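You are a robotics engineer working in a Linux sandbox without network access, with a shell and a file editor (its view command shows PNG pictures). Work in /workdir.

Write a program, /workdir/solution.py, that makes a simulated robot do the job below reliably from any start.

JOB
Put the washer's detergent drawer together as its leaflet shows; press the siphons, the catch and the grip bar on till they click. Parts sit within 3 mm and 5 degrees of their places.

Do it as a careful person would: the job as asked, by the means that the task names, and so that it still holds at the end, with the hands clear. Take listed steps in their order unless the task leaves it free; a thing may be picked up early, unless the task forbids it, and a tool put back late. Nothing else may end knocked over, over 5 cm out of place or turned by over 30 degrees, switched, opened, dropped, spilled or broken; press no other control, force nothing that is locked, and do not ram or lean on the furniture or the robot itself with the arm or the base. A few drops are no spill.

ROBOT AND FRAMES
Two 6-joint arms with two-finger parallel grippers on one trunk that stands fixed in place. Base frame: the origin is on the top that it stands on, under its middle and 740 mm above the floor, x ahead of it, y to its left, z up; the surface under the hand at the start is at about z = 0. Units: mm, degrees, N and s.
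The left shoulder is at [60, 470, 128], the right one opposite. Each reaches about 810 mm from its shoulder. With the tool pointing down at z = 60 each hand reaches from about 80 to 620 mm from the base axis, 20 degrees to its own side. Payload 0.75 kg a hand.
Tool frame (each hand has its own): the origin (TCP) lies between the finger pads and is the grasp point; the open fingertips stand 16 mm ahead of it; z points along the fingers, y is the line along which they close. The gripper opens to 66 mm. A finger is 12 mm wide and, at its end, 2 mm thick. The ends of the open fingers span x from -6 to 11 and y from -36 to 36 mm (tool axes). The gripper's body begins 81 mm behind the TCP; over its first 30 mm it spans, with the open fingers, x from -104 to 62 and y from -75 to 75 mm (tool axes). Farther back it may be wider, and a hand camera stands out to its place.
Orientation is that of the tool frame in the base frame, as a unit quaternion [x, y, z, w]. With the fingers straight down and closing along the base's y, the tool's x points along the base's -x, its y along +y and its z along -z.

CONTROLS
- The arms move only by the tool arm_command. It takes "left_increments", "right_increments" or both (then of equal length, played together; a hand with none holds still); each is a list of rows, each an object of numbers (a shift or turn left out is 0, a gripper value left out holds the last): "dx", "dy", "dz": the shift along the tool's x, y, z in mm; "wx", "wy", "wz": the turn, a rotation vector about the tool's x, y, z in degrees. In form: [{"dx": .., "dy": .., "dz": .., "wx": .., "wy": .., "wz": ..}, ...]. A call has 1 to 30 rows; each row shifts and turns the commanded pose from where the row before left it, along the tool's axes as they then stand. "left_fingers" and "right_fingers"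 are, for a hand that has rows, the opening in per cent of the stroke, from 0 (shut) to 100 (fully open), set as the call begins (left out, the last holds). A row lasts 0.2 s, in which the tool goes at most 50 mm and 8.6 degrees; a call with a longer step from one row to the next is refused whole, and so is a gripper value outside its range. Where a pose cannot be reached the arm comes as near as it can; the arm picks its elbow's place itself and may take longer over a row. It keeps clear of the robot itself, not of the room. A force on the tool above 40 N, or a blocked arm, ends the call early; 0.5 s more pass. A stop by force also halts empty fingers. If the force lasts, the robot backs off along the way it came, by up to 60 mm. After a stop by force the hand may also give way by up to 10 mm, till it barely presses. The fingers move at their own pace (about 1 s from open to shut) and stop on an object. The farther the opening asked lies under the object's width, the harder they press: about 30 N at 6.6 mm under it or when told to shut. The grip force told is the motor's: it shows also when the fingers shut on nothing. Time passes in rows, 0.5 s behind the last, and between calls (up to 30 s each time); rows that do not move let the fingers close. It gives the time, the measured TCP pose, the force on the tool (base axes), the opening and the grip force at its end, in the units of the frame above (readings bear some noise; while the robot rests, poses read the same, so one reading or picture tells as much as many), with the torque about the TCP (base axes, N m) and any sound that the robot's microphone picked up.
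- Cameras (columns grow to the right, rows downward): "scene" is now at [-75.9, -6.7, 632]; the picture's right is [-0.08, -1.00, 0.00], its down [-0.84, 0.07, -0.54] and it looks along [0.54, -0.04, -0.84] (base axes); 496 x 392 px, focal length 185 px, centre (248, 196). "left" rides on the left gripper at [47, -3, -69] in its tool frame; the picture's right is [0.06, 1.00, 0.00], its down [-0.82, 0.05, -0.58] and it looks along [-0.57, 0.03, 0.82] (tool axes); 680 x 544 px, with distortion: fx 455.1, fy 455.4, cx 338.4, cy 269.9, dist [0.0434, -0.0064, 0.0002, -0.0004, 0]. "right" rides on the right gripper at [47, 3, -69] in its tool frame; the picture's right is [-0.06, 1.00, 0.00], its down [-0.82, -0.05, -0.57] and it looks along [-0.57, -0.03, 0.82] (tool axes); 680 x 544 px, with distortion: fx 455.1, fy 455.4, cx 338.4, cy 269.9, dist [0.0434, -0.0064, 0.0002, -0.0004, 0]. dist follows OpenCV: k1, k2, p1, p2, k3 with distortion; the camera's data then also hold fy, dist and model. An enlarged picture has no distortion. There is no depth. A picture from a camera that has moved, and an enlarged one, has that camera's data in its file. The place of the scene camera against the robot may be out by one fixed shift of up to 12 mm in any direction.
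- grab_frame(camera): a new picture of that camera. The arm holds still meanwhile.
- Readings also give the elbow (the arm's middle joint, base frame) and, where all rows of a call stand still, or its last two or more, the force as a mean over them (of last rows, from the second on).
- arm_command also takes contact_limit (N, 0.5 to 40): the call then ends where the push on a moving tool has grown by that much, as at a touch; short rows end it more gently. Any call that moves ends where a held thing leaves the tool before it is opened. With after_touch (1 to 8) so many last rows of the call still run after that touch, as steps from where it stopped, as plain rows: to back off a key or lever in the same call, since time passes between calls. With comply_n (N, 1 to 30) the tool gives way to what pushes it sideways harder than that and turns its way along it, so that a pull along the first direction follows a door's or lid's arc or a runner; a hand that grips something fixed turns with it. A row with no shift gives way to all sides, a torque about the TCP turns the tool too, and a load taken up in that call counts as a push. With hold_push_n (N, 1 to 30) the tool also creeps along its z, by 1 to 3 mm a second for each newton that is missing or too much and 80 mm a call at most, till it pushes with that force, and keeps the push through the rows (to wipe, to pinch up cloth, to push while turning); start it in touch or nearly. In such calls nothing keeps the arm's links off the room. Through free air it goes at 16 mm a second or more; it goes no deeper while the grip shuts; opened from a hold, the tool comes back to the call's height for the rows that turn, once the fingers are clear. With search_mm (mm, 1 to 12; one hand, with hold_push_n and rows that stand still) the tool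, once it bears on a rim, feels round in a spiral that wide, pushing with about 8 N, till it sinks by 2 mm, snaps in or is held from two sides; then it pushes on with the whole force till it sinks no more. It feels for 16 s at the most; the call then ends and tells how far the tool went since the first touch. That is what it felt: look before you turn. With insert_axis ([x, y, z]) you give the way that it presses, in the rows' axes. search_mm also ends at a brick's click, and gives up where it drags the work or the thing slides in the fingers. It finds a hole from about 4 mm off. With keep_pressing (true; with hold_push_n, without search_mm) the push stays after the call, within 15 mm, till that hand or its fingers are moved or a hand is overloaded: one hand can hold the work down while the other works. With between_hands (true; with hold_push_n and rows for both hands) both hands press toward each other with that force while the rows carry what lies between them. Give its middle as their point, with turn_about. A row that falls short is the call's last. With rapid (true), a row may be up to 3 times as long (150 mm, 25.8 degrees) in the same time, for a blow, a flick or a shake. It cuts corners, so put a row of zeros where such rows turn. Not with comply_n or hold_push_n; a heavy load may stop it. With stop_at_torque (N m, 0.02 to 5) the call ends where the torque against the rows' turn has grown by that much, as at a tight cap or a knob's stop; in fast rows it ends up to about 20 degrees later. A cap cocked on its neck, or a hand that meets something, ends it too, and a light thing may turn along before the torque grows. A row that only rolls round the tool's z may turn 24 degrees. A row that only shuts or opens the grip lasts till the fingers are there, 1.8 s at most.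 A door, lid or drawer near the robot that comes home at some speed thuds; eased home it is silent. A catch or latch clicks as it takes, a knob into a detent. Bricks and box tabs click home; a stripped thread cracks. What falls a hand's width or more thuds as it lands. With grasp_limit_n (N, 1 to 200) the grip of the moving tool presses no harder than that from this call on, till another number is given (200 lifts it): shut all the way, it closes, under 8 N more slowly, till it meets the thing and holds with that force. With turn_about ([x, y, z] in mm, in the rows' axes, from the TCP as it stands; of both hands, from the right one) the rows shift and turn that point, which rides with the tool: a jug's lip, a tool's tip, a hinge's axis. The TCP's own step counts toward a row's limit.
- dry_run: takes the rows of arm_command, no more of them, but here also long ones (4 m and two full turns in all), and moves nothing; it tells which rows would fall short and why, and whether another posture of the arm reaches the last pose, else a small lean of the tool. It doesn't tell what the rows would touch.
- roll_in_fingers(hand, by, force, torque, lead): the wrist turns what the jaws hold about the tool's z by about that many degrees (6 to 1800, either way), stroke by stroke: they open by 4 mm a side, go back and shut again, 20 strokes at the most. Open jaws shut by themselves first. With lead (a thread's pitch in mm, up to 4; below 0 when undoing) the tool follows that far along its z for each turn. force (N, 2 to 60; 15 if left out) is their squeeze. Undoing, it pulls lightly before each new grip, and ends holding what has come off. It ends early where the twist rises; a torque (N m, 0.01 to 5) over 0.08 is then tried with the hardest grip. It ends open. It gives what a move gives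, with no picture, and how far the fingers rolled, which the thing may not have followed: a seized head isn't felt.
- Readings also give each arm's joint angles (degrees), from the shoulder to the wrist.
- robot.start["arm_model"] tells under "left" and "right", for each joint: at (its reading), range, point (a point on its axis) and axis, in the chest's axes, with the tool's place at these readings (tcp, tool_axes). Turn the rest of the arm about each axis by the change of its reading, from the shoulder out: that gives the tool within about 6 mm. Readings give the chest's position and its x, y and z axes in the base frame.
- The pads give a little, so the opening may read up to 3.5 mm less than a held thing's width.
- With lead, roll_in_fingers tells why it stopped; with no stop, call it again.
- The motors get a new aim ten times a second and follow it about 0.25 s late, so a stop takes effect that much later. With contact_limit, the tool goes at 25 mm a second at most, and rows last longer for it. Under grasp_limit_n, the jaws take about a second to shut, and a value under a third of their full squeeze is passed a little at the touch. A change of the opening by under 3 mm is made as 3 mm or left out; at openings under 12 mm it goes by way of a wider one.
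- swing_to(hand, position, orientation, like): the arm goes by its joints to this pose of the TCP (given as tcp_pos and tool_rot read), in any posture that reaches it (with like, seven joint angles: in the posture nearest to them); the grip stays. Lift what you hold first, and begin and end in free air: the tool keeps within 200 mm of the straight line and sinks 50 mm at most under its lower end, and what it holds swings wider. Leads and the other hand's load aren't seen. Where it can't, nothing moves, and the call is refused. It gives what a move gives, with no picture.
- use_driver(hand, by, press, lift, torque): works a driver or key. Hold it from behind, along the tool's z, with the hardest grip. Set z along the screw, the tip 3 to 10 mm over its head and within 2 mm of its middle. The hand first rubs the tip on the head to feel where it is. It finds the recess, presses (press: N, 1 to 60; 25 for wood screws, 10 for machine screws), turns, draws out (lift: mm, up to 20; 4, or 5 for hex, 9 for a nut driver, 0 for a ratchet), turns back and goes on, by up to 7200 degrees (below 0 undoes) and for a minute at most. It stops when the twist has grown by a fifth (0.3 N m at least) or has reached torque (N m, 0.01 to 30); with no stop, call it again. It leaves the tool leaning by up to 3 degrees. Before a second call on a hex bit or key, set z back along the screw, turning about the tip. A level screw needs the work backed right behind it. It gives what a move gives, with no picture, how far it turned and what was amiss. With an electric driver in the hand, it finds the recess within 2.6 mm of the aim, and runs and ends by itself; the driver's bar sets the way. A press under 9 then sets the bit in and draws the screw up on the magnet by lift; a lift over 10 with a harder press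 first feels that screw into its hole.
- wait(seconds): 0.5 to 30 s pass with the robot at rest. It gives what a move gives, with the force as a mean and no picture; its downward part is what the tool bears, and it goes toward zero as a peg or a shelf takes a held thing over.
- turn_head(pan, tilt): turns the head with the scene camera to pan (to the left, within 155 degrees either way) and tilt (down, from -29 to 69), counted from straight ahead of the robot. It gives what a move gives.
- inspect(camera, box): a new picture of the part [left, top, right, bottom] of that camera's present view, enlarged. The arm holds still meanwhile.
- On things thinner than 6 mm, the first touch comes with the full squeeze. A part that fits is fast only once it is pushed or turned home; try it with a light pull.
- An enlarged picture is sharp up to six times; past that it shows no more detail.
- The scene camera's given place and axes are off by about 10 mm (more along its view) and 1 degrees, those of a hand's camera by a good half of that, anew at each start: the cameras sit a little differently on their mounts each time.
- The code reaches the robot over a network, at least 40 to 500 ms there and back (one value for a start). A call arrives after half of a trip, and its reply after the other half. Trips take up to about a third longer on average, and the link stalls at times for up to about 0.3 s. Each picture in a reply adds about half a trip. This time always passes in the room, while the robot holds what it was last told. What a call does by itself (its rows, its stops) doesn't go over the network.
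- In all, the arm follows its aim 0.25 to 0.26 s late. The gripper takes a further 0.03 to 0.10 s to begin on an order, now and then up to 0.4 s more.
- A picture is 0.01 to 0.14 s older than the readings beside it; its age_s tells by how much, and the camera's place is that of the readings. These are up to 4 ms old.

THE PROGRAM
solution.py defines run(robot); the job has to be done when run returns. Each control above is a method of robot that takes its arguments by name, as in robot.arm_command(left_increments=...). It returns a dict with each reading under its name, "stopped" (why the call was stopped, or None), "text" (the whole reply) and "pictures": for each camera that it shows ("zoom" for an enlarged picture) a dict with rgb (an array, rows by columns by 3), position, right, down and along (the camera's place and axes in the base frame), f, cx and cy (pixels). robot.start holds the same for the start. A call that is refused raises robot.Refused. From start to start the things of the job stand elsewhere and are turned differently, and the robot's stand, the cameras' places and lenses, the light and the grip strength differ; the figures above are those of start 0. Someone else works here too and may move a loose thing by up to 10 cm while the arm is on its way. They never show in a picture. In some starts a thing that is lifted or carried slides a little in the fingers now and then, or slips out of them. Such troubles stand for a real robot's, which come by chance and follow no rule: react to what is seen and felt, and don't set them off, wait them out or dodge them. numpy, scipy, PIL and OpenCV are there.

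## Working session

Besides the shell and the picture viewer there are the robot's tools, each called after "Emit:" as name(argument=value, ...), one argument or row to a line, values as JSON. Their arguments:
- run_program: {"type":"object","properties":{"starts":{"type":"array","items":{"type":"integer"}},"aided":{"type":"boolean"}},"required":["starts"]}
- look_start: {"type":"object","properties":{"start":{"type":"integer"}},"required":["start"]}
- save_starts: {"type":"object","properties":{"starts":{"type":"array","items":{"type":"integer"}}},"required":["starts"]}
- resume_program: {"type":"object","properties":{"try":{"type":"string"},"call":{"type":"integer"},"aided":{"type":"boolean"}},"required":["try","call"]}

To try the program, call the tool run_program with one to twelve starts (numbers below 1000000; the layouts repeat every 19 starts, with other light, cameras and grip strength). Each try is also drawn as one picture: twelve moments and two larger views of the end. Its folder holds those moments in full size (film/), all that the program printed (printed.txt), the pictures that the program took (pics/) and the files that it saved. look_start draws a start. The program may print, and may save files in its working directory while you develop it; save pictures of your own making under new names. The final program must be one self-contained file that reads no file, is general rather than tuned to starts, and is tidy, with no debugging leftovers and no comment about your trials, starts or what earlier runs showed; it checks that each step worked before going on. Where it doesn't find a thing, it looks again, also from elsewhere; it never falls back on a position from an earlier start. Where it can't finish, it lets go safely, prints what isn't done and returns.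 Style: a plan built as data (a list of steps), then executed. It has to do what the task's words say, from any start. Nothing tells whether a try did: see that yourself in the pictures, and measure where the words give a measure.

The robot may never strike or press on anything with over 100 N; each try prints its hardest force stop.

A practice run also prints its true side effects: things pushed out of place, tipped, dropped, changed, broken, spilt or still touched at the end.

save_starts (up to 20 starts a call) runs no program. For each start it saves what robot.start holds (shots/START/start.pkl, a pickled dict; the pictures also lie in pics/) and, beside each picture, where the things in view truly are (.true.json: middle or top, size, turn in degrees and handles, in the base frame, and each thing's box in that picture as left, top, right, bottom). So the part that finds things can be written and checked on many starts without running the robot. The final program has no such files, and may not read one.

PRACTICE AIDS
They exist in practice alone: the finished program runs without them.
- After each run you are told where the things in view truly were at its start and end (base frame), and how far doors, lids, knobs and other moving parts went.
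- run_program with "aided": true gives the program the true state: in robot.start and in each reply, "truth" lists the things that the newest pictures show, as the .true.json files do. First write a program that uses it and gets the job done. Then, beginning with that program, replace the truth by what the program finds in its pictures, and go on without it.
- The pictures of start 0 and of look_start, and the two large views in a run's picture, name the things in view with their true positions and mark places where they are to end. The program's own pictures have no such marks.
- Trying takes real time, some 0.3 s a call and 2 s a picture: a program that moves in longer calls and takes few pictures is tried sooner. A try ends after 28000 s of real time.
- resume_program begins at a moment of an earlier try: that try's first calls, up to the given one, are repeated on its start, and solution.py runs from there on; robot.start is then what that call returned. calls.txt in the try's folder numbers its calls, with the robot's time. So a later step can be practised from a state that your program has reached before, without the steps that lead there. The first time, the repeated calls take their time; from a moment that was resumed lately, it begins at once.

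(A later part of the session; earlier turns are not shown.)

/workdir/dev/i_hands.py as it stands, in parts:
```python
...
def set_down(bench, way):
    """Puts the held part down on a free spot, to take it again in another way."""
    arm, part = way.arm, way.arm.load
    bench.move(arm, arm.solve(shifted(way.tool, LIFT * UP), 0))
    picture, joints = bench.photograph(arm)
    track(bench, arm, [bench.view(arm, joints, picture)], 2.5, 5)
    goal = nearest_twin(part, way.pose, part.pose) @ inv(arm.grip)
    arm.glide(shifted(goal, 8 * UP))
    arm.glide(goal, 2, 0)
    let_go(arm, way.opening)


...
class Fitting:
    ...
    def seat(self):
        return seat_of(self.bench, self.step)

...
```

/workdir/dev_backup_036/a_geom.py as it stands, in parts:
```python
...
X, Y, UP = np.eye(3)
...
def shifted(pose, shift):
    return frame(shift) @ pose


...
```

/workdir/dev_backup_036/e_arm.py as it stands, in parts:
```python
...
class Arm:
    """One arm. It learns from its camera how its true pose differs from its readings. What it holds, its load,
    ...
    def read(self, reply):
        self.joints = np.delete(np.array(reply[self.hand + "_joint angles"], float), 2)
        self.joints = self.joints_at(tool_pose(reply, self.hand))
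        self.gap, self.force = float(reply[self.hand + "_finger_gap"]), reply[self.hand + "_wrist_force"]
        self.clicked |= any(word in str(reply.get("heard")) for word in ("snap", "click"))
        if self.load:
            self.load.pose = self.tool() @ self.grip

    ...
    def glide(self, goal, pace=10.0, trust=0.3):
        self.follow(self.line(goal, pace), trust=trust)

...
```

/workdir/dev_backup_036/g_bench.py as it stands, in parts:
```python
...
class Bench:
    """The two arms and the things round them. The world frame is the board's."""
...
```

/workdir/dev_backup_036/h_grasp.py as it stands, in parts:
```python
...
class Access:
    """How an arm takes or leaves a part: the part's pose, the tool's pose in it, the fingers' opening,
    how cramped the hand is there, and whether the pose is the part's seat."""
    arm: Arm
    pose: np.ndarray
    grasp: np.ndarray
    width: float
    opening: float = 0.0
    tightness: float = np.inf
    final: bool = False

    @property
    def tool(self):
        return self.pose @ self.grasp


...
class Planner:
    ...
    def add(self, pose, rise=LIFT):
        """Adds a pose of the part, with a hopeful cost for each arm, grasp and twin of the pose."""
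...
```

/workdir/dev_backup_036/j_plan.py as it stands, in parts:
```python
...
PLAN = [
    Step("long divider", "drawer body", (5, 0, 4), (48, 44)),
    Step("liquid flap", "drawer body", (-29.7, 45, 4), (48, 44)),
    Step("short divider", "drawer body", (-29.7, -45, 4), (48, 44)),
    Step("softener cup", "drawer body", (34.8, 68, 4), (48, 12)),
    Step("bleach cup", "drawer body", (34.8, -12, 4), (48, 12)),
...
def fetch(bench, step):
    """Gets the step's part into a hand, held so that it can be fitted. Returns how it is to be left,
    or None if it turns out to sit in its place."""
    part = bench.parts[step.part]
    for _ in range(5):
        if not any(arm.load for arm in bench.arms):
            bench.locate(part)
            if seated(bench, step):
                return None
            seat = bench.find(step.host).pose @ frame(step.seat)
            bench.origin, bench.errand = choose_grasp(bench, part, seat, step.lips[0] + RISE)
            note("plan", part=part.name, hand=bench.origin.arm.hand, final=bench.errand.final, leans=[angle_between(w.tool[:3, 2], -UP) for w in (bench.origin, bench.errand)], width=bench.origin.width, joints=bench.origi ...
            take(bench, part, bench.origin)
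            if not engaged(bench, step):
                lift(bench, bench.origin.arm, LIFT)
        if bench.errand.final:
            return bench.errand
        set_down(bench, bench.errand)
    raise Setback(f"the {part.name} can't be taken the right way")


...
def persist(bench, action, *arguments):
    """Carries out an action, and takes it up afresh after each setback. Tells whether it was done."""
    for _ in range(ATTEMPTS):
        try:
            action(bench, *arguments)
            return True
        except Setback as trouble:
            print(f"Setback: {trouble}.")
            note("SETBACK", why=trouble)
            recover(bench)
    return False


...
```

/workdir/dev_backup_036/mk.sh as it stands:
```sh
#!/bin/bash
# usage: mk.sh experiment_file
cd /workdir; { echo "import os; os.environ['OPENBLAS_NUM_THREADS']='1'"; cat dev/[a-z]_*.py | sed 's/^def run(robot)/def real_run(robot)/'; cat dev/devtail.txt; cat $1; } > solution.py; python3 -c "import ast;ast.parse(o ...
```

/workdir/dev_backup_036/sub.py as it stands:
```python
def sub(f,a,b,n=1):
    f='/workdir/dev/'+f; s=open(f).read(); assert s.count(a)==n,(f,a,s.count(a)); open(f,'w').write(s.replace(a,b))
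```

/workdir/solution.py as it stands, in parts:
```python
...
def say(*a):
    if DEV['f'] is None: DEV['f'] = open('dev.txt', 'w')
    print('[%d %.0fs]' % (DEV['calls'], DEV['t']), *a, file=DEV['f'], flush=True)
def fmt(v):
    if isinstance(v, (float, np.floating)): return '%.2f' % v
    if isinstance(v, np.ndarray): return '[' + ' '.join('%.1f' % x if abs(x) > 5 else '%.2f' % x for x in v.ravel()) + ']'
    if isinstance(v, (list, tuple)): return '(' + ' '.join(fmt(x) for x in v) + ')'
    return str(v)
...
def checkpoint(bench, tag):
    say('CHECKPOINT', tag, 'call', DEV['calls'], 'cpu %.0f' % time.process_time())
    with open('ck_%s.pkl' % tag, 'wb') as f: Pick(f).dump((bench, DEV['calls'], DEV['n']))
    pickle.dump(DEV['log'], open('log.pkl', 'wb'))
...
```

```bash
cd /workdir && python3 - <<'E'
exec(open('dev/sub.py').read())
sub('j_plan.py','''        if bench.errand.final:
            return bench.errand
        set_down(bench, bench.errand)
''','''        way = bench.errand
        if way.final and (way.tries < 2 or not part.stands):
            way.tries += 1
            return way
        set_down(bench, bench.origin if way.final else way)
''')
sub('j_plan.py','''    or None if it turns out to sit in its place."""''','''    or None if it turns out to sit in its place. A grip that has failed twice is given up for a new one."""''')
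sub('h_grasp.py','''    final: bool = False
''','''    final: bool = False
    tries: int = 0
''')
sub('h_grasp.py','''    how cramped the hand is there, and whether the pose is the part's seat."""''','''    how cramped the hand is there, whether the pose is the part's seat, and how often it was tried."""''')
sub('i_hands.py','''    arm.glide(shifted(goal, 8 * UP))
    arm.glide(goal, 2, 0)
    let_go''','''    arm.glide(shifted(goal, 12 * UP))
    with suppress(Setback):
        arm.glide(goal, 2, 0)
    let_go''')
sub('j_plan.py','''        except Setback as trouble:''','''        except (Setback, bench.robot.Refused, ValueError) as trouble:''')
E
cat > dev/drops.txt <<'E'
def dev_run(robot):
    rng = np.random.default_rng(int(abs(robot.start['left_tcp_pos'][0]) * 1000 + robot.start['pictures']['left']['rgb'].sum()) % 2**31)
    todo = {s.part: int(rng.integers(4, 62)) for s in PLAN if rng.random() < 0.45}
    say('DROPS', todo)
    _send = Arm.send
    def send(s, aims, **o):
        if s.load and s.load.name in todo and not o:
            n = todo[s.load.name]
            if n >= len(aims): todo[s.load.name] -= len(aims)
            else:
                del todo[s.load.name]
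                if n: _send(s, aims[:n])
                say('STOPPED inject', s.load.name, fmt(s.load.middle))
                pose = s.load.pose
                _send(s, [s.aim] * 3, **{s.hand + '_fingers': min(100, (s.gap + 12) / .66)})
                _send(s, [s.aim] * 6, **{s.hand + '_fingers': 0})
                return None
        return _send(s, aims, **o)
    Arm.send = send
    b = Bench(robot)
    if persist(b, Bench.survey):
        checkpoint(b, 'survey'); failed = set()
        for step in PLAN:
            if step.host in failed or 'long divider' in failed: continue
            say('STEP', step.part)
            if not persist(b, do_step, step):
                print('FAILED', step.part); say('FAILED', step.part); failed.add(step.part); persist(b, withdraw)
            checkpoint(b, step.part.replace(' ', '_'))
        persist(b, withdraw)
E
dev/mk.sh dev/drops.txt
```

```text
(no output)
```

Emit:
run_program(
  starts=[69,70,71,72,73,74,75,76,77,78,79,80],
)

```text
start 69: the program ran to its end; ended at 5858 s after 2419 calls; force stops 0; side effects: none; picture: runs/037_start69/film.png
truly, at the start (base frame, mm): long divider middle [251.0, 0.0, 33.0], turned -90.0 degrees; short divider middle [259.0, 310.0, 40.0], turned -90.0 degrees; liquid flap middle [319.0, 310.0, 40.0], turned -90.0 degrees; softener cup middle [371.0, -414.0, 36.0], turned 180.0 degrees; bleach cup middle [384.0, -230.0, 39.0], turned -90.0 degrees; front panel middle [476.0, 262.0, 46.0], turned -91.0 degrees; softener siphon middle [350.0, -327.0, 22.0], turned -13.0 degrees; bleach siphon middle [540.0, -230.0, 21.0], turned 30.0 degrees; release catch middle [194.0, -128.0, 12.0], turned 26.0 degrees; grip bar middle [538.0, 331.0, 17.0], turned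 124.0 degrees; drawer body middle [389.0, 3.0, 37.0], turned -90.0 degrees; detergent drawer board middle [379.0, 10.0, 12.0], turned -90.0 degrees; detergent drawer leaflet middle [649.0, 10.0, 133.0], turned -90.0 degrees
truly, at the end (base frame, mm): long divider middle [392.0, -1.0, 39.0], turned -90.0 degrees; short divider middle [359.0, -46.0, 46.0], turned 0.0 degrees; liquid flap middle [360.0, 44.0, 46.0], turned 0.0 degrees; softener cup middle [424.0, 67.0, 45.0], turned -90.0 degrees; bleach cup middle [425.0, -12.0, 45.0], turned -90.0 degrees; front panel middle [389.0, 140.0, 48.0], turned -90.0 degrees; softener siphon middle [424.0, 67.0, 50.0], turned -138.0 degrees; bleach siphon middle [540.0, -229.0, 20.0], turned 55.0 degrees; release catch middle [425.0, -85.0, 61.0], turned 89.0 degrees; grip bar middle [363.0, 94.0, 47.0], turned -61.0 degrees; new impeller middle [239.0, -770.0, 13.0], turned -90.0 degrees
Setback: the short divider has slipped out of the fingers.
Setback: the softener cup has slipped out of the fingers.
Setback: the softener cup can't be made out.
Setback: no grasp takes the softener cup to its place.
Setback: the bleach cup isn't where it was.
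Setback: the bleach cup has slipped out of the fingers.
Setback: the bleach siphon is nowhere to be seen.
Setback: the bleach siphon is nowhere to be seen.
Setback: the bleach siphon is nowhere to be seen.
Setback: the bleach siphon is nowhere to be seen.
Setback: the bleach siphon is nowhere to be seen.
Setback: the bleach siphon is nowhere to be seen.
FAILED bleach siphon
Setback: the release catch has slipped out of the fingers.
Setback: the release catch can't be made out.
Setback: the release catch can't be made out.
Setback: the release catch can't be made out.
Setback: the release catch can't be made out.
Setback: the release catch can't be made out.
FAILED release catch
Setback: the front panel has slipped out of the fingers.
Setback: the grip bar has slipped out of the fingers.
Setback: the grip bar can't be made out.
Setback: the grip bar can't be made out.
Setback: the grip bar is nowhere to be seen.
Setback: the grip bar is nowhere to be seen.
Setback: no grasp takes the grip bar to its place.
FAILED grip bar

start 70: the program ran to its end; ended at 1327 s after 581 calls; force stops 0; side effects: none; picture: runs/037_start70/film.png
truly, at the start (base frame, mm): long divider middle [251.0, 0.0, 33.0], turned -90.0 degrees; short divider middle [259.0, 310.0, 40.0], turned -90.0 degrees; liquid flap middle [319.0, 310.0, 40.0], turned -90.0 degrees; softener cup middle [508.0, -299.0, 39.0], turned 131.0 degrees; bleach cup middle [341.0, -385.0, 39.0], turned 90.0 degrees; front panel middle [440.0, 336.0, 46.0], turned -165.0 degrees; softener siphon middle [564.0, -384.0, 14.0], turned -77.0 degrees; bleach siphon middle [415.0, -367.0, 22.0], turned -101.0 degrees; release catch middle [158.0, 85.0, 9.0], turned -34.0 degrees; grip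 bar middle [355.0, 312.0, 17.0], turned -16.0 degrees; drawer body middle [389.0, 4.0, 37.0], turned -90.0 degrees; detergent drawer board middle [379.0, 10.0, 12.0], turned -90.0 degrees; detergent drawer leaflet middle [649.0, 10.0, 133.0], turned -90.0 degrees
truly, at the end (base frame, mm): long divider middle [392.0, 0.0, 39.0], turned -90.0 degrees; short divider middle [361.0, -46.0, 46.0], turned 0.0 degrees; liquid flap middle [361.0, 44.0, 46.0], turned 0.0 degrees; softener cup middle [426.0, 67.0, 45.0], turned 90.0 degrees; bleach cup middle [426.0, -12.0, 45.0], turned -90.0 degrees; front panel middle [390.0, 141.0, 48.0], turned -90.0 degrees; softener siphon middle [426.0, 67.0, 50.0], turned -127.0 degrees; bleach siphon middle [426.0, -12.0, 50.0], turned -56.0 degrees; release catch middle [425.0, -85.0, 60.0], turned 90.0 degrees; grip bar middle [390.0, 145.0, 85.0], turned -90.0 degrees; new impeller middle [239.0, -770.0, 13.0], turned -90.0 degrees
Setback: the softener siphon has slipped out of the fingers.
Setback: the front panel has slipped out of the fingers.

start 71: the program ran to its end; ended at 1503 s after 610 calls; force stops 0; side effects: none; picture: runs/037_start71/film.png
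truly, at the start (base frame, mm): long divider middle [251.0, 0.0, 33.0], turned -90.0 degrees; short divider middle [259.0, 310.0, 40.0], turned -90.0 degrees; liquid flap middle [319.0, 310.0, 40.0], turned -90.0 degrees; softener cup middle [565.0, -291.0, 37.0], turned 40.0 degrees; bleach cup middle [391.0, -249.0, 39.0], turned 76.0 degrees; front panel middle [435.0, 267.0, 46.0], turned -32.0 degrees; softener siphon middle [515.0, -437.0, 13.0], turned -118.0 degrees; bleach siphon middle [361.0, -416.0, 14.0], turned -63.0 degrees; release catch middle [317.0, -218.0, 18.0], turned -108.0 degrees; grip bar middle [427.0, 408.0, 17.0], turned -46.0 degrees; drawer body middle [389.0, 4.0, 37.0], turned -90.0 degrees; detergent drawer board middle [379.0, 10.0, 12.0], turned -90.0 degrees; detergent drawer leaflet middle [649.0, 10.0, 133.0], turned -90.0 degrees
truly, at the end (base frame, mm): long divider middle [391.0, 1.0, 39.0], turned -90.0 degrees; softener cup middle [424.0, 68.0, 45.0], turned 90.0 degrees; bleach cup middle [425.0, -11.0, 45.0], turned 90.0 degrees; front panel middle [388.0, 142.0, 48.0], turned -90.0 degrees; softener siphon middle [424.0, 68.0, 50.0], turned 92.0 degrees; bleach siphon middle [425.0, -11.0, 50.0], turned 142.0 degrees; grip bar middle [388.0, 146.0, 85.0], turned -90.0 degrees; new impeller middle [239.0, -770.0, 13.0], turned -90.0 degrees
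Setback: the softener cup has slipped out of the fingers.
Setback: the release catch has slipped out of the fingers.
Setback: no grasp takes the release catch to its place.
Setback: no grasp takes the release catch to its place.
Setback: no grasp takes the release catch to its place.
Setback: no grasp takes the release catch to its place.
Setback: no grasp takes the release catch to its place.
FAILED release catch
Setback: the front panel has slipped out of the fingers.
Setback: the front panel has slipped out of the fingers.

start 72: the program ran to its end; ended at 255 s after 87 calls; force stops 0; side effects: none; picture: runs/037_start72/film.png
truly, at the start (base frame, mm): long divider middle [251.0, 0.0, 33.0], turned -90.0 degrees; short divider middle [259.0, 310.0, 40.0], turned -90.0 degrees; liquid flap middle [319.0, 310.0, 40.0], turned -90.0 degrees; softener cup middle [474.0, -230.0, 39.0], turned -90.0 degrees; bleach cup middle [351.0, -241.0, 39.0], turned 75.0 degrees; front panel middle [388.0, 466.0, 13.0], turned -103.0 degrees; softener siphon middle [427.0, -344.0, 22.0], turned -140.0 degrees; bleach siphon middle [510.0, -405.0, 16.0], turned -64.0 degrees; release catch middle [180.0, -119.0, 9.0], turned 144.0 degrees; grip bar middle [508.0, 302.0, 17.0], turned 72.0 degrees; drawer body middle [389.0, 4.0, 37.0], turned -90.0 degrees; detergent drawer board middle [379.0, 10.0, 12.0], turned -90.0 degrees; detergent drawer leaflet middle [649.0, 10.0, 133.0], turned -90.0 degrees
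truly, at the end (base frame, mm): long divider middle [234.0, -2.0, 18.0], turned -89.0 degrees; short divider middle [259.0, 310.0, 40.0], turned -90.0 degrees; liquid flap middle [319.0, 310.0, 40.0], turned -90.0 degrees; softener cup middle [474.0, -230.0, 39.0], turned -90.0 degrees; bleach cup middle [351.0, -241.0, 39.0], turned 75.0 degrees; front panel middle [388.0, 466.0, 13.0], turned -103.0 degrees; softener siphon middle [427.0, -344.0, 22.0], turned -140.0 degrees; bleach siphon middle [510.0, -405.0, 16.0], turned -64.0 degrees; release catch middle [180.0, -119.0, 9.0], turned 144.0 degrees; grip bar middle [508.0, 302.0, 17.0], turned 72.0 degrees; new impeller middle [239.0, -770.0, 13.0], turned -90.0 degrees
Setback: the long divider has slipped out of the fingers.
Setback: no grasp takes the long divider to its place.
Setback: no grasp takes the long divider to its place.
Setback: no grasp takes the long divider to its place.
Setback: no grasp takes the long divider to its place.
Setback: no grasp takes the long divider to its place.
FAILED long divider

start 73: the program ran to its end; ended at 2809 s after 1193 calls; force stops 0; side effects: none; picture: runs/037_start73/film.png
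truly, at the start (base frame, mm): long divider middle [251.0, -50.0, 33.0], turned -90.0 degrees; short divider middle [259.0, 260.0, 40.0], turned -90.0 degrees; liquid flap middle [319.0, 260.0, 40.0], turned -90.0 degrees; softener cup middle [485.0, -294.0, 39.0], turned -65.0 degrees; bleach cup middle [384.0, -280.0, 39.0], turned -90.0 degrees; front panel middle [420.0, 238.0, 46.0], turned -92.0 degrees; softener siphon middle [453.0, -430.0, 22.0], turned 88.0 degrees; bleach siphon middle [501.0, -434.0, 22.0], turned -53.0 degrees; release catch middle [301.0, -387.0, 18.0], turned 99.0 degrees; grip bar middle [402.0, 339.0, 17.0], turned 163.0 degrees; drawer body middle [389.0, -46.0, 37.0], turned -90.0 degrees; detergent drawer board middle [379.0, -40.0, 12.0], turned -90.0 degrees
truly, at the end (base frame, mm): long divider middle [392.0, -49.0, 39.0], turned -90.0 degrees; short divider middle [360.0, -94.0, 46.0], turned -180.0 degrees; softener cup middle [425.0, 19.0, 45.0], turned -90.0 degrees; bleach cup middle [423.0, -62.0, 45.0], turned 90.0 degrees; front panel middle [390.0, 91.0, 48.0], turned -90.0 degrees; softener siphon middle [425.0, 19.0, 50.0], turned 78.0 degrees; bleach siphon middle [423.0, -62.0, 50.0], turned -101.0 degrees; release catch middle [425.0, -134.0, 60.0], turned -90.0 degrees; grip bar middle [340.0, 42.0, 48.0], turned 90.0 degrees
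Setback: the long divider has slipped out of the fingers.
Setback: the short divider doesn't go down to its seat.
Setback: the softener cup has slipped out of the fingers.
Setback: the softener siphon has slipped out of the fingers.
Setback: the bleach siphon has slipped out of the fingers.
Setback: the release catch has slipped out of the fingers.
Setback: the front panel has slipped out of the fingers.
Setback: the grip bar has slipped out of the fingers.
Setback: the grip bar is nowhere to be seen.
Setback: the grip bar is nowhere to be seen.
Setback: the grip bar is nowhere to be seen.
Setback: the grip bar is nowhere to be seen.
Setback: the grip bar is nowhere to be seen.
FAILED grip bar

start 74: the program ran to its end; ended at 222 s after 90 calls; force stops 0; side effects: none; picture: runs/037_start74/film.png
truly, at the start (base frame, mm): long divider middle [251.0, 0.0, 33.0], turned -90.0 degrees; short divider middle [259.0, 310.0, 40.0], turned -90.0 degrees; liquid flap middle [319.0, 310.0, 40.0], turned -90.0 degrees; softener cup middle [483.0, -240.0, 39.0], turned 96.0 degrees; bleach cup middle [378.0, -262.0, 39.0], turned 2.0 degrees; front panel middle [541.0, 270.0, 46.0], turned 97.0 degrees; softener siphon middle [496.0, -447.0, 13.0], turned -138.0 degrees; bleach siphon middle [349.0, -367.0, 22.0], turned -141.0 degrees; drawer body middle [389.0, 3.0, 37.0], turned -90.0 degrees; detergent drawer board middle [379.0, 10.0, 12.0], turned -90.0 degrees; detergent drawer leaflet middle [649.0, 10.0, 133.0], turned -90.0 degrees; bearing block middle [264.0, 30.0, -135.0], turned -90.0 degrees; floor head shell middle [422.0, 10.0, -124.0], turned -90.0 degrees; bearing block middle [264.0, 80.0, -135.0], turned -90.0 degrees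; floor head board middle [389.0, 10.0, -142.0], turned -90.0 degrees; felt strip middle [274.0, 200.0, -148.0], turned -90.0 degrees
truly, at the end (base frame, mm): long divider middle [296.0, 6.0, 15.0], turned -90.0 degrees; short divider middle [259.0, 310.0, 40.0], turned -90.0 degrees; liquid flap middle [319.0, 310.0, 40.0], turned -90.0 degrees; softener cup middle [483.0, -240.0, 39.0], turned 96.0 degrees; bleach cup middle [378.0, -262.0, 39.0], turned 2.0 degrees; front panel middle [541.0, 270.0, 46.0], turned 97.0 degrees; softener siphon middle [496.0, -447.0, 13.0], turned -138.0 degrees; bleach siphon middle [349.0, -367.0, 22.0], turned -141.0 degrees; release catch middle [309.0, -317.0, 18.0], turned 100.0 degrees; new impeller middle [239.0, -770.0, 13.0], turned -90.0 degrees; brush motor middle [344.0, -333.0, -143.0], turned -90.0 degrees; felt strip middle [274.0, 305.0, -148.0], turned -90.0 degrees
Setback: the long divider has slipped out of the fingers.
Setback: no grasp takes the long divider to its place.
Setback: no grasp takes the long divider to its place.
Setback: no grasp takes the long divider to its place.
Setback: no grasp takes the long divider to its place.
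Setback: no grasp takes the long divider to its place.
FAILED long divider

start 75: the program ran to its end; ended at 944 s after 383 calls; force stops 0; side effects: none; picture: runs/037_start75/film.png
truly, at the start (base frame, mm): long divider middle [251.0, 0.0, 33.0], turned -90.0 degrees; short divider middle [259.0, 310.0, 40.0], turned -90.0 degrees; liquid flap middle [319.0, 310.0, 40.0], turned -90.0 degrees; softener cup middle [507.0, -408.0, 38.0], turned -39.0 degrees; bleach cup middle [485.0, -226.0, 39.0], turned -130.0 degrees; front panel middle [595.0, 320.0, 11.0], turned -102.0 degrees; softener siphon middle [403.0, -251.0, 22.0], turned -120.0 degrees; bleach siphon middle [368.0, -341.0, 22.0], turned -95.0 degrees; release catch middle [158.0, -36.0, 9.0], turned 49.0 degrees; grip bar middle [372.0, 352.0, 17.0], turned 19.0 degrees; drawer body middle [389.0, 3.0, 37.0], turned -90.0 degrees; detergent drawer board middle [379.0, 10.0, 12.0], turned -90.0 degrees; detergent drawer leaflet middle [649.0, 10.0, 133.0], turned -90.0 degrees
truly, at the end (base frame, mm): long divider middle [391.0, 0.0, 39.0], turned -90.0 degrees; short divider middle [259.0, 310.0, 40.0], turned -90.0 degrees; liquid flap middle [319.0, 310.0, 40.0], turned -90.0 degrees; softener cup middle [507.0, -408.0, 38.0], turned -39.0 degrees; bleach cup middle [485.0, -226.0, 39.0], turned -130.0 degrees; front panel middle [595.0, 320.0, 11.0], turned -102.0 degrees; softener siphon middle [403.0, -251.0, 22.0], turned -120.0 degrees; bleach siphon middle [368.0, -341.0, 22.0], turned -95.0 degrees; release catch middle [158.0, -36.0, 9.0], turned 49.0 degrees; grip bar middle [372.0, 352.0, 17.0], turned 19.0 degrees; new impeller middle [239.0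, -770.0, 13.0], turned -90.0 degrees
Setback: the long divider has slipped out of the fingers.
Setback: the long divider isn't where it was.
Setback: the long divider can't be made out.
Setback: the long divider is nowhere to be seen.
Setback: the long divider is nowhere to be seen.
Setback: the long divider can't be made out.
FAILED long divider

start 76: the program ran to its end; ended at 1746 s after 750 calls; force stops 1, the hardest at 42 N; side effects: none; picture: runs/037_start76/film.png
truly, at the start (base frame, mm): long divider middle [251.0, 0.0, 33.0], turned -90.0 degrees; short divider middle [259.0, 310.0, 40.0], turned -90.0 degrees; liquid flap middle [319.0, 310.0, 40.0], turned -90.0 degrees; softener cup middle [343.0, -392.0, 39.0], turned -58.0 degrees; bleach cup middle [400.0, -258.0, 39.0], turned -94.0 degrees; front panel middle [449.0, 239.0, 46.0], turned -90.0 degrees; softener siphon middle [427.0, -345.0, 22.0], turned -104.0 degrees; bleach siphon middle [529.0, -379.0, 22.0], turned 24.0 degrees; release catch middle [233.0, -298.0, 18.0], turned 58.0 degrees; drawer body middle [389.0, 3.0, 37.0], turned -90.0 degrees; detergent drawer board middle [379.0, 10.0, 12.0], turned -90.0 degrees; detergent drawer leaflet middle [649.0, 10.0, 133.0], turned -90.0 degrees; floor head board middle [389.0, 10.0, -142.0], turned -90.0 degrees
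truly, at the end (base frame, mm): long divider middle [392.0, 0.0, 39.0], turned -90.0 degrees; softener cup middle [420.0, 58.0, 64.0], turned 90.0 degrees; bleach cup middle [404.0, -245.0, 39.0], turned -93.0 degrees; front panel middle [391.0, 140.0, 48.0], turned -90.0 degrees; softener siphon middle [427.0, -345.0, 22.0], turned -104.0 degrees; bleach siphon middle [529.0, -378.0, 22.0], turned 24.0 degrees; release catch middle [238.0, -296.0, 18.0], turned 59.0 degrees; grip bar middle [391.0, 143.0, 85.0], turned -91.0 degrees; new impeller middle [239.0, -770.0, 13.0], turned -90.0 degrees
Setback: the short divider has slipped out of the fingers.
Setback: the short divider can't be made out.
Setback: no grasp takes the short divider to its place.
Setback: the short divider can't be made out.
Setback: the short divider can't be made out.
Setback: the short divider can't be made out.
FAILED short divider
Setback: the softener cup has slipped out of the fingers.
Setback: the left camera can't get a good view.
Setback: the left camera can't get a good view.
Setback: the left camera can't get a good view.
Setback: the left camera can't get a good view.
Setback: the left camera can't get a good view.
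FAILED softener cup
Setback: the bleach cup isn't where it was.
Setback: the right arm was stopped in row 10 (right hand): the force on the tool passed its limit at 42 N (the readings are from after the stop); the commanded pose is now the measured one.
Setback: the drawer body isn't where it was.
Setback: no free way for the right arm.
Setback: no free way for the right arm.
Setback: the bleach cup isn't seen in the hand.
FAILED bleach cup
Setback: the left camera can't get a good view.
Setback: the left camera can't get a good view.
Setback: the left camera can't get a good view.
Setback: the left camera can't get a good view.
Setback: the left camera can't get a good view.
Setback: the left camera can't get a good view.
FAILED release catch

start 77: the program ran to its end; ended at 677 s after 269 calls; force stops 0; side effects: none; picture: runs/037_start77/film.png
truly, at the start (base frame, mm): long divider middle [251.0, 0.0, 33.0], turned -90.0 degrees; short divider middle [259.0, 310.0, 40.0], turned -90.0 degrees; liquid flap middle [319.0, 310.0, 40.0], turned -90.0 degrees; softener cup middle [555.0, -363.0, 38.0], turned -173.0 degrees; bleach cup middle [384.0, -230.0, 39.0], turned -90.0 degrees; front panel middle [411.0, 398.0, 46.0], turned 93.0 degrees; softener siphon middle [437.0, -467.0, 13.0], turned 87.0 degrees; bleach siphon middle [461.0, -405.0, 16.0], turned -38.0 degrees; release catch middle [323.0, -272.0, 18.0], turned 178.0 degrees; grip bar middle [555.0, 291.0, 15.0], turned -104.0 degrees; drawer body middle [389.0, 4.0, 37.0], turned -90.0 degrees; detergent drawer board middle [379.0, 10.0, 12.0], turned -90.0 degrees; detergent drawer leaflet middle [649.0, 10.0, 133.0], turned -90.0 degrees
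truly, at the end (base frame, mm): long divider middle [391.0, 1.0, 68.0], turned -90.0 degrees; short divider middle [259.0, 310.0, 40.0], turned -90.0 degrees; liquid flap middle [319.0, 310.0, 40.0], turned -90.0 degrees; softener cup middle [555.0, -363.0, 38.0], turned -173.0 degrees; bleach cup middle [384.0, -230.0, 39.0], turned -90.0 degrees; front panel middle [411.0, 398.0, 46.0], turned 93.0 degrees; softener siphon middle [437.0, -467.0, 13.0], turned 87.0 degrees; bleach siphon middle [461.0, -405.0, 16.0], turned -38.0 degrees; release catch middle [323.0, -272.0, 18.0], turned 178.0 degrees; grip bar middle [555.0, 291.0, 15.0], turned -104.0 degrees; new impeller middle [239.0, -770.0, 13.0], turned -90.0 degrees
Setback: the long divider has slipped out of the fingers.
Setback: the long divider can't be made out.
Setback: no grasp takes the long divider to its place.
Setback: the long divider can't be made out.
Setback: the long divider can't be made out.
Setback: the long divider can't be made out.
FAILED long divider

start 78: the program ran to its end; ended at 258 s after 96 calls; force stops 0; side effects: none; picture: runs/037_start78/film.png
truly, at the start (base frame, mm): long divider middle [251.0, 0.0, 33.0], turned -90.0 degrees; short divider middle [259.0, 310.0, 40.0], turned -90.0 degrees; liquid flap middle [319.0, 310.0, 40.0], turned -90.0 degrees; softener cup middle [357.0, -397.0, 39.0], turned 151.0 degrees; bleach cup middle [384.0, -230.0, 39.0], turned -90.0 degrees; front panel middle [432.0, 262.0, 46.0], turned -72.0 degrees; softener siphon middle [479.0, -253.0, 22.0], turned -71.0 degrees; bleach siphon middle [505.0, -376.0, 22.0], turned -70.0 degrees; release catch middle [175.0, -49.0, 9.0], turned -143.0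 degrees; grip bar middle [494.0, 388.0, 17.0], turned 158.0 degrees; drawer body middle [389.0, 4.0, 37.0], turned -90.0 degrees; detergent drawer board middle [379.0, 10.0, 12.0], turned -90.0 degrees; detergent drawer leaflet middle [649.0, 10.0, 133.0], turned -90.0 degrees
truly, at the end (base frame, mm): long divider middle [295.0, 5.0, 15.0], turned -90.0 degrees; short divider middle [259.0, 310.0, 40.0], turned -90.0 degrees; liquid flap middle [319.0, 310.0, 40.0], turned -90.0 degrees; softener cup middle [357.0, -397.0, 39.0], turned 151.0 degrees; bleach cup middle [384.0, -230.0, 39.0], turned -90.0 degrees; front panel middle [432.0, 262.0, 46.0], turned -72.0 degrees; softener siphon middle [479.0, -253.0, 22.0], turned -71.0 degrees; bleach siphon middle [505.0, -376.0, 22.0], turned -70.0 degrees; release catch middle [175.0, -49.0, 9.0], turned -143.0 degrees; new impeller middle [239.0, -770.0, 13.0], turned -90.0 degrees
Setback: the long divider has slipped out of the fingers.
Setback: no grasp takes the long divider to its place.
Setback: no grasp takes the long divider to its place.
Setback: no grasp takes the long divider to its place.
Setback: no grasp takes the long divider to its place.
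Setback: no grasp takes the long divider to its place.
FAILED long divider

start 79: the program ran to its end; ended at 1590 s after 608 calls; force stops 0; side effects: none; picture: runs/037_start79/film.png
truly, at the start (base frame, mm): long divider middle [251.0, -50.0, 33.0], turned -90.0 degrees; short divider middle [259.0, 260.0, 40.0], turned -90.0 degrees; liquid flap middle [319.0, 260.0, 40.0], turned -90.0 degrees; softener cup middle [507.0, -341.0, 39.0], turned 90.0 degrees; bleach cup middle [390.0, -324.0, 39.0], turned 177.0 degrees; front panel middle [422.0, 219.0, 46.0], turned 160.0 degrees; softener siphon middle [400.0, -466.0, 16.0], turned -101.0 degrees; bleach siphon middle [353.0, -420.0, 22.0], turned 27.0 degrees; release catch middle [210.0, 36.0, 18.0], turned 35.0 degrees; grip bar middle [389.0, 355.0, 17.0], turned -161.0 degrees; drawer body middle [389.0, -46.0, 37.0], turned -90.0 degrees; detergent drawer board middle [379.0, -40.0, 12.0], turned -90.0 degrees; detergent drawer leaflet middle [649.0, -40.0, 133.0], turned -90.0 degrees
truly, at the end (base frame, mm): long divider middle [364.0, -37.0, 39.0], turned -88.0 degrees; short divider middle [259.0, 260.0, 40.0], turned -90.0 degrees; liquid flap middle [319.0, 260.0, 40.0], turned -90.0 degrees; softener cup middle [507.0, -341.0, 39.0], turned 90.0 degrees; bleach cup middle [390.0, -324.0, 39.0], turned 177.0 degrees; front panel middle [422.0, 219.0, 46.0], turned 160.0 degrees; softener siphon middle [400.0, -466.0, 16.0], turned -101.0 degrees; bleach siphon middle [353.0, -420.0, 22.0], turned 27.0 degrees; release catch middle [210.0, 36.0, 18.0], turned 35.0 degrees; grip bar middle [389.0, 355.0, 17.0], turned -161.0 degrees
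Setback: the long divider has slipped out of the fingers.
Setback: the long divider can't be made out.
Setback: the long divider can't be made out.
Setback: the long divider can't be made out.
Setback: the long divider can't be made out.
Setback: the long divider can't be made out.
FAILED long divider

start 80: the program ran to its end; ended at 262 s after 103 calls; force stops 0; side effects: none; picture: runs/037_start80/film.png
truly, at the start (base frame, mm): long divider middle [251.0, 0.0, 33.0], turned -90.0 degrees; short divider middle [259.0, 310.0, 40.0], turned -90.0 degrees; liquid flap middle [319.0, 310.0, 40.0], turned -90.0 degrees; softener cup middle [559.0, -272.0, 37.0], turned -114.0 degrees; bleach cup middle [383.0, -258.0, 39.0], turned 91.0 degrees; front panel middle [518.0, 249.0, 46.0], turned 1.0 degrees; bleach siphon middle [598.0, -374.0, 13.0], turned 153.0 degrees; release catch middle [180.0, -120.0, 13.0], turned -114.0 degrees; grip bar middle [408.0, 299.0, 17.0], turned 21.0 degrees; drawer body middle [389.0, 4.0, 37.0], turned -90.0 degrees; detergent drawer board middle [379.0, 10.0, 12.0], turned -90.0 degrees; detergent drawer leaflet middle [649.0, 10.0, 133.0], turned -90.0 degrees
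truly, at the end (base frame, mm): long divider middle [363.0, 19.0, 45.0], turned -86.0 degrees; short divider middle [259.0, 310.0, 40.0], turned -90.0 degrees; liquid flap middle [319.0, 310.0, 40.0], turned -90.0 degrees; softener cup middle [559.0, -272.0, 37.0], turned -114.0 degrees; bleach cup middle [383.0, -258.0, 39.0], turned 91.0 degrees; front panel middle [518.0, 249.0, 46.0], turned 1.0 degrees; softener siphon middle [345.0, -418.0, 13.0], turned -142.0 degrees; bleach siphon middle [598.0, -374.0, 13.0], turned 153.0 degrees; release catch middle [180.0, -120.0, 13.0], turned -114.0 degrees; grip bar middle [408.0, 299.0, 17.0], turned 21.0 degrees
Setback: the long divider has slipped out of the fingers.
Setback: no grasp takes the long divider to its place.
Setback: no grasp takes the long divider to its place.
Setback: no grasp takes the long divider to its place.
Setback: no grasp takes the long divider to its place.
Setback: no grasp takes the long divider to its place.
FAILED long divider
```

```bash
cd /workdir; python3 dev/sm.py 037 | sed -E 's/( s){6,}/ s*/g; s/( f\.[0-9]+)+/ f/g' | grep -v "^ *$" | cut -c1-200 | awk '/STOPPED inject|==|FAILED|slipped/{print; next} /SETBACK/{next} {print substr($0,1,170)}' | head -230
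```

```text
== 037_start69 [2419 5858s] C
  survey           s*
  long divider     @43 L.73 L.76 P(l,30/30) p.81 G-1.1 61 53 48 45 42 39 2~-1 C.91[0.6 0.4]
  liquid flap      @90 L.77 L.68 P(l,20/20) p.79 G-0.8 64 53 48 47 44 41 2 -0 C.89[0.5 0.3]
  short divider    @141 L.84 L.86 P(l,40/40) p.86 G-1.1 
     !@156 STOPPED inject short divider [-131.3 310.4 86.9]
     !@158 SETBACK why=the short divider has slipped out of the fingers
       L.81 L.85 P(l,40/40) p.80 G-0.8 63 54 49 47 42 40 8 0 C.88[0.8 0.1]
  softener cup     @213 L.87 L.88 P(r,34/50) f p.92 G-0.8 
     !@232 STOPPED inject softener cup [36.8 65.6 145.5]
       <thud> 
     !@234 SETBACK why=the softener cup has slipped out of the fingers
       L.56 L.51 L.55 s L.64 L.43 L.47 L.65 L.65 L.65 
       L.65 L.79 
       L.75 L.90 L.79 P(l,41/40) p.91 G-0.8 63 51 45 w 19 12 9 2 1 C.86[0.9 0.2]
  bleach cup       @324 L.86 L.88 P(r,30/30) p.41 
       L.83 L.70 P(r,30/30) p.88 G-0.8 
     !@346 STOPPED inject bleach cup [34.3 -15.6 167.9]
     !@348 SETBACK why=the bleach cup has slipped out of the fingers
       L.80 L.81
  softener siphon  @356 L.82 L.83 P(r,40/40) p.83 G-1.6 40 34 27 +9 <snap> +16 +22 C.88[0.1 0.6]
  bleach siphon    @397 s* 
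       s* 
       s* 
       s* 
       s* 
       s* 
     !@657 FAILED bleach siphon
  release catch    @659 L.84 L.77 P(r,38/40) p.62 G-1.0 
     !@678 STOPPED inject release catch [37.5 -88.1 96.3]
     !@680 SETBACK why=the release catch has slipped out of the fingers
       L.60 L.13 s* L.69 L.71 L.12 s* L.52 L.13 s* L.56 L.47 
       L.46 L.10 s* L.55 L.61 L.26 s* L.56 L.44 L.17 s* L.48 
       L.54 L.13 s* L.62 L.62 L.71 L.11 s* L.70 L.07 s* L.54 
       L.54 L.12 s* L.50 L.45 L.08 s* L.53 L.15 s* L.53 L.45 
       L.45 L.10 s* L.57 L.44 L.09 s* L.46 L.56 L.47 s* L.46 
     !@1449 FAILED release catch
  front panel      @1451 L.76 L.91 P(l,10/10) p.87 G-0.8 
     !@1465 STOPPED inject front panel [85.7 255.1 151.4]
       <thud> 
     !@1467 SETBACK why=the front panel has slipped out of the fingers
       L.87 L.85 P(l*,42/45) p.89 G-1.1 L.85 L.80 P(l,0/0) p.88 G-0.8 63 56 50 46 2 0 C.89[0.1 0.3]
  grip bar         @1539 L.65 L.64 L.66 L.64 L.66 L.76 L.64 L.71 P(l,12/10) p.63 G-0.6 25 12 
     !@1581 STOPPED inject grip bar [-0.16 142.6 94.5]
     !@1583 SETBACK why=the grip bar has slipped out of the fingers
       L.57 L.44 L.65 L.12 s* L.69 L.67 L.26 s* L.25 s* L.08 
       s* L.54 L.28 s* L.38 L.23 s* L.71 L.67 L.25 s* L.40 L.08 
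       s* L.68 L.10 s* L.13 s* L.46 L.44 L.70 L.07 s* 
       s* L.60 L.15 s* L.51 L.58 L.54 s* L.57 L.43 L.57 s* 
       s* f L.27 s* L.08 s* L.72 L.72 
     !@2417 FAILED grip bar
== 037_start70 [578 1312s] CH
  survey           s*
  long divider     @43 L.72 L.87 P(r,30/30) p.93 G-1.1 62~59 51 45 41 2 1 C.85[0.6 0.1]
  liquid flap      @85 L.73 L.67 P(l,10/10) p.90 G-0.7 61 53 47 44 38 4 1 C.82[0.6 0.4]
  short divider    @132 L.82 L.81 P(l,40/40) p.87 G-0.7 60 54 47 45 41 8 0 C.89[0.6 0.1]
  softener cup     @182 L.82 L.85 P(r,30/30) p.83 G-0.7 56 45 43 18 19 24 19 20 15 12 5 1 C.68[1.1 0.1]
  bleach cup       @247 L.86 L.90 P(r,30/30) p.50 G-0.7 w 65 w 54 w 48 w 46 w 39 w 20 w 14~11 9 4 0 C.76[1.1 0.1]
  softener siphon  @301 L.81 L.79 P(r,38/40) p.75 G-1.6 
     !@318 STOPPED inject softener siphon [175.8 -382.9 38.9]
     !@320 SETBACK why=the softener siphon has slipped out of the fingers
       L.79 L.86 P(r,39/40) p.76 G-1.6 44 34 28 26 +9 <snap> +16 +22 C.73[0.1 0.4]
  bleach siphon    @366 L.83 L.83 P(r,40/40) p.80 G-1.6 48 34 29 26 +9 +16 <snap> +22 C.84[0.1 0.3]
  release catch    @411 L.81 L.81 P(l*,11/10) f p.83 G-1.2 L.83 L.81 P(r,51/40) p.51 G-1.2 w 26 w 15 w 11 w 7 +9 +16 <snap> +22 C.69[0.6 0.2]
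  front panel      @485 L.85 L.83 P(l,10/10) p.81 G-1.1 
     !@504 STOPPED inject front panel [2.36 139.8 119.5]
     !@506 SETBACK why=the front panel has slipped out of the fingers
       L.84 L.63 L.88 L.64 L.57 L.36 L.44 s L.87 L.86
  grip bar         @533 L.55 L.73 L.73 P(l,11/10) p.86 G-0.8 30 12 7 3 +9 <snap> +16 +22 C.85[0.4 0.6]
== 037_start71 [608 1492s] CH
  survey           s*
  long divider     @43 L.75 L.77 P(r,30/30) p.82 G-0.9 57 52 46 42 36 4 -0 C.79[0.5 0.6]
  liquid flap      @89 L.74 L.71 P(l,10/10) p.80 G-0.7 65 51 45 41 -1 C.83[0.9 0.5]
  short divider    @129 L.76 L.82 P(l,40/40) p.81 G-0.9 61 50 44 39 5 0 C.84[0.5 0.2]
  softener cup     @172 L.88 L.90 P(r,45/50) p.86 G-0.9 
     !@187 STOPPED inject softener cup [172.3 -296.3 68.9]
     !@189 SETBACK why=the softener cup has slipped out of the fingers
       L.83 L.86 P(r,36/40) p.73 G-0.9 61 53 48 43 23 14 9 -0 C.61[1.2 0.1]
  bleach cup       @242 L.86 L.89 P(r,30/30) p.81 G-0.9 62 54 48 45 20 10 9 2 0 C.69[0.9 0.1]
  softener siphon  @295 L.78 L.76 P(r,42/40) p.85 G-1.3 40 36 31 27 +9 +16 <snap> +22 C.83[0.2 0.4]
  bleach siphon    @342 L.68 L.69 P(r,44/50) p.75 G-1.3 w 39 w 36 34 w 32 w 29 w 26 +9 +16 <snap> +22 C.61[0.1 0.1]
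  release catch    @394 L.86 L.81 P(r,49/40) p.76 G-0.9 
     !@413 STOPPED inject release catch [12.5 -107.1 153.4]
     !@415 SETBACK why=the release catch has slipped out of the fingers
       L.59 L.63 L.70 
       L.69 L.76 
       L.79 L.70 
       L.71 L.76 
       L.76 L.72 
     !@440 FAILED release catch
  front panel      @441 L.70 L.69 P(l,10/10) p.78 G-0.8 
     !@454 STOPPED stopped in row 9 (left hand): the held thing left the tool; the commanded pose is now the measured one
     !@455 SETBACK why=the front panel has slipped out of the fingers
       L.65 L.67 P(l,0/0) p.68 G-0.8 
     !@475 STOPPED inject front panel [17.5 186.2 134.0]
     !@477 SETBACK why=the front panel has slipped out of the fingers
       L.65 L.68 P(l,2/0) p.76 G-0.8 65 58 52 51 49 46 5 0 C.90[0.5 0.2]
  grip bar         @528 s* L.74 L.67 P(l,10/10) p.81 G-0.7 27 12 7 3 <snap> +9 +16 C.83[0.4 0.7]
== 037_start72 [87 255s] CHEC
  survey           s*
  long divider     @45 L.74 L.73 P(r,30/30) p.87 G-1.1 
     !@61 STOPPED inject long divider [-131.2 -1.04 77.0]
     !@63 SETBACK why=the long divider has slipped out of the fingers
       L.66 L.87 
       L.89 L.90 
       L.88 L.89 
       L.88 L.89 
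       L.88 L.88 
     !@86 FAILED long divider
== 037_start73 [1193 2809s] C
  survey           s*
  long divider     @42 L.70 L.85 P(r,10/10) p.87 G-1.2 
     !@55 STOPPED inject long divider [-138.9 0.59 56.2]
     !@57 SETBACK why=the long divider has slipped out of the fingers
       L.41 L.85 L.71 P(r,21/20) p.89 G-1.2 62 52 47 44 39 2 -1 C.79[1.4 0.5]
  liquid flap      @108 L.76 L.74 P(l,30/30) p.88 G-0.8 61 48 42 37 3 0 C.73[1.0 0.6]
  short divider    @152 L.84 L.85 P(l,60/60) p.69 G-0.8 62 51 42 37 w 7 
       66 51 52 58 56 52 47 44 37 w 9 2 2 2 C.84[1.6 0.2]
  softener cup     @238 L.82 L.81 P(r,20/20) p.82 G-0.8 
     !@252 STOPPED inject softener cup [95.2 -244.8 82.7]
     !@254 SETBACK why=the softener cup has slipped out of the fingers
       L.84 L.73 P(r,31/30) p.85 G-0.8 w 62 50 47 44 20 12 8 2 0 C.85[1.1 0.2]
  bleach cup       @310 L.84 L.71 P(r,10/10) p.82 G-0.8 62 48 46 46 48 49 51 RETRY 63 54 46 42 19 13 9 2 0 C.78[0.9 0.3]
  softener siphon  @383 L.79 L.82 P(r,40/40) p.84 G-1.4 
     !@399 STOPPED inject softener siphon [105.0 -137.7 159.4]
       <thud> 
     !@401 SETBACK why=the softener siphon has slipped out of the fingers
       L.75 L.77 P(r*,18/10) p.73 G-1.4 L.84 L.79 P(l,40/40) p.71 G-1.4 44 32 28 24 +9 <snap> +16 +22 C.79[0.0 0.1]
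  bleach siphon    @477 L.66 L.64 L.62 P(r,40/30) p.61 G-1.4 
     !@499 STOPPED inject bleach siphon [44.9 -30.9 169.6]
     !@501 SETBACK why=the bleach siphon has slipped out of the fingers
       L.80 L.79 P(r*,21/10) p.77 G-1.4 w L.81 L.81 P(r,51/30) p.73 G-1.4 46 34 26 +9 <snap> +16 +22 C.75[0.1 0.2]
  release catch    @570 L.86 L.85 P(r,40/50) p.82 G-1.2 
     !@589 STOPPED inject release catch [-80.0 -334.3 132.9]
       <thud> 
     !@591 SETBACK why=the release catch has slipped out of the fingers
       L.87 L.84 P(r,49/40) p.77 G-1.2 w 28 w 12 w 6 +9 <snap> +16 +22 C.61[0.6 0.3]
  front panel      @636 L.83 L.87 P(l,10/10) p.86 G-0.9 68 56 
     !@662 STOPPED inject front panel [-0.62 141.4 101.9]
     !@664 SETBACK why=the front panel has slipped out of the fingers
       L.89 L.63 L.55 L.36 L.75 L.23 s L.89 L.88
  grip bar         @692 L.67 L.65 L.66 P(l,11/10) p.83 G-0.5 
     !@708 STOPPED inject grip bar [-0.47 148.0 187.5]
       <thud> 
     !@710 SETBACK why=the grip bar has slipped out of the fingers
       L.49 L.19 s* 
       s* L.31 L.39 L.64 L.65 L.21 s* 
       s* L.37 L.41 L.50 s* L.14 s* 
       s* L.36 L.34 L.45 s* L.34 L.48 L.69 L.08 s* 
       s* 
     !@1191 FAILED grip bar
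== 037_start74 [90 222s] CHEC
  survey           s*
  long divider     @45 L.70 L.77 P(r,20/20) p.84 G-1.2 
     !@60 STOPPED inject long divider [-93.7 3.13 133.0]
     !@62 SETBACK why=the long divider has slipped out of the fingers
       L.78 L.63 L.77 
       L.90 L.88 
       L.83 L.85 
       L.90 L.88 
       L.87 L.85 
     !@88 FAILED long divider
== 037_start75 [383 944s] CHE
  survey           s*
  long divider     @43 L.76 L.78 P(l,30/30) p.79 G-1.1 62 51 
     !@68 STOPPED inject long divider [0.79 -0.26 87.2]
     !@70 SETBACK why=the long divider has slipped out of the fingers
       L.53 L.66 L.44 L.65 L.66 P(r,30/30) p.38 
       L.58 L.55 L.56 L.55 s* L.24 s s s L.59 L.53 L.49 L.45 
       s L.60 L.16 s* L.63 L.51 L.61 L.63 L.39 L.16 s* 
       s* 
       s L.46 L.37 L.47 s* L.29 s s s L.34 L.58 L.60 L.70 L.49 
     !@381 FAILED long divider
== 037_start76 [748 1737s] CH
  survey           s*
  long divider     @43 L.72 L.80 P(l,30/30) p.79 G-1.1 63 53 47 44 40 3~-1 C.87[0.3 0.4]
  liquid flap      @85 L.76 L.68 P(l,20/20) p.77 G-0.8 67 52 43 39 w 6 -2 C.71[1.8 0.4]
  short divider    @130 L.82 L.78 P(l,40/40) p.84 G-1.1 
     !@144 STOPPED inject short divider [-40.4 96.6 171.9]
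       <thud> 
     !@146 SETBACK why=the short divider has slipped out of the fingers
       L.52 L.49 L.51 s s L.55 L.61 L.54 L.35 L.67 L.15 
       s* L.62 L.30 L.73 L.71 
       L.60 L.63 L.42 L.30 L.56 s L.62 L.44 L.51 L.43 
       s* L.62 L.33 L.08 s* L.67 L.72 L.69 L.62 L.44 L.55 
       L.64 L.26 s* L.52 L.51 L.64 L.74 L.61 L.63 L.41 
     !@391 FAILED short divider
  softener cup     @392 L.88 L.87 P(r,40/40) p.80 G-0.8 
     !@408 STOPPED inject softener cup [45.1 12.9 271.3]
       <thud> 
     !@410 SETBACK why=the softener cup has slipped out of the fingers
     !@413 FAILED softener cup
  bleach cup       @416 L.85 L.84 P(r,30/30) p.40 
       L.86 L.83 P(r,40/40) p.75 G-0.8 w 79 76~79(23N) 72~82(33N) RETRY 72~81 80~76(30N) 
     !@460 STOPPED stopped in row 10 (right hand): the force on the tool passed its limit at 42 N (the readings are from after the stop); the
     !@474 v296_body score=0.61 shift=[-0.46 -2.04 -1.93]
       L.85 L.85 P(r,40/40) p.79 G-0.8 
       L.85 L.88 P(r,50/50) p.70 G-0.8 60 51 45 w 18 w 12 w 8 w 1 
     !@547 FAILED bleach cup
  release catch    @560 L.85 L.81 P(r,41/50) p.77 G-1.3 
       w L.85 L.82 P(r,51/40) p.69 G-1.3 
       L.83 L.85 P(r,41/50) p.82 G-1.3 
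     !@645 FAILED release catch
  front panel      @657 L.79 L.87 P(l,10/10) p.88 G-0.8 67 56 52 49 44 2 0 C.87[0.3 0.1]
  grip bar         @702 L.79 L.73 P(l,10/10) p.81 G-0.9 25 13 7 2 +9 <snap> +16 +22 C.84[0.7 0.6]
== 037_start77 [269 677s] CHE
  survey           s*
  long divider     @43 L.78 L.79 P(l,30/30) p.85 G-1.2 
     !@60 STOPPED inject long divider [2.55 -0.63 105.1]
     !@62 SETBACK why=the long divider has slipped out of the fingers
       L.80 L.43 L.58 L.10 s* L.67 L.09 s s s L.56 L.43 L.41 
       s s s s L.60 L.70 
       L.51 L.50 L.62 L.50 L.49 f L.52 s s s s L.33 L.32 L.37 
       s s s s L.36 L.35 L.36 s L.41 L.41 L.10 s* L.61 L.54 L.43 
       L.57 L.61 L.29 s s s s L.60 L.39 L.39 L.67 L.42 L.66 
     !@268 FAILED long divider
== 037_start78 [96 258s] CHEC
  survey           s*
  long divider     @43 L.75 L.85 P(r,30/30) p.84 G-1.1 
     !@57 STOPPED inject long divider [-103.1 -6.0 102.5]
     !@59 SETBACK why=the long divider has slipped out of the fingers
       L.60 f L.51 f L.51 f L.53 s L.78 L.71 
       L.95 L.86 
       L.90 L.89 
       L.94 L.85 
       L.91 L.90 
     !@94 FAILED long divider
== 037_start79 [608 1590s] CH
  survey           s*
  long divider     @42 L.70 L.75 P(r,20/20) p.88 G-1.1 
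```

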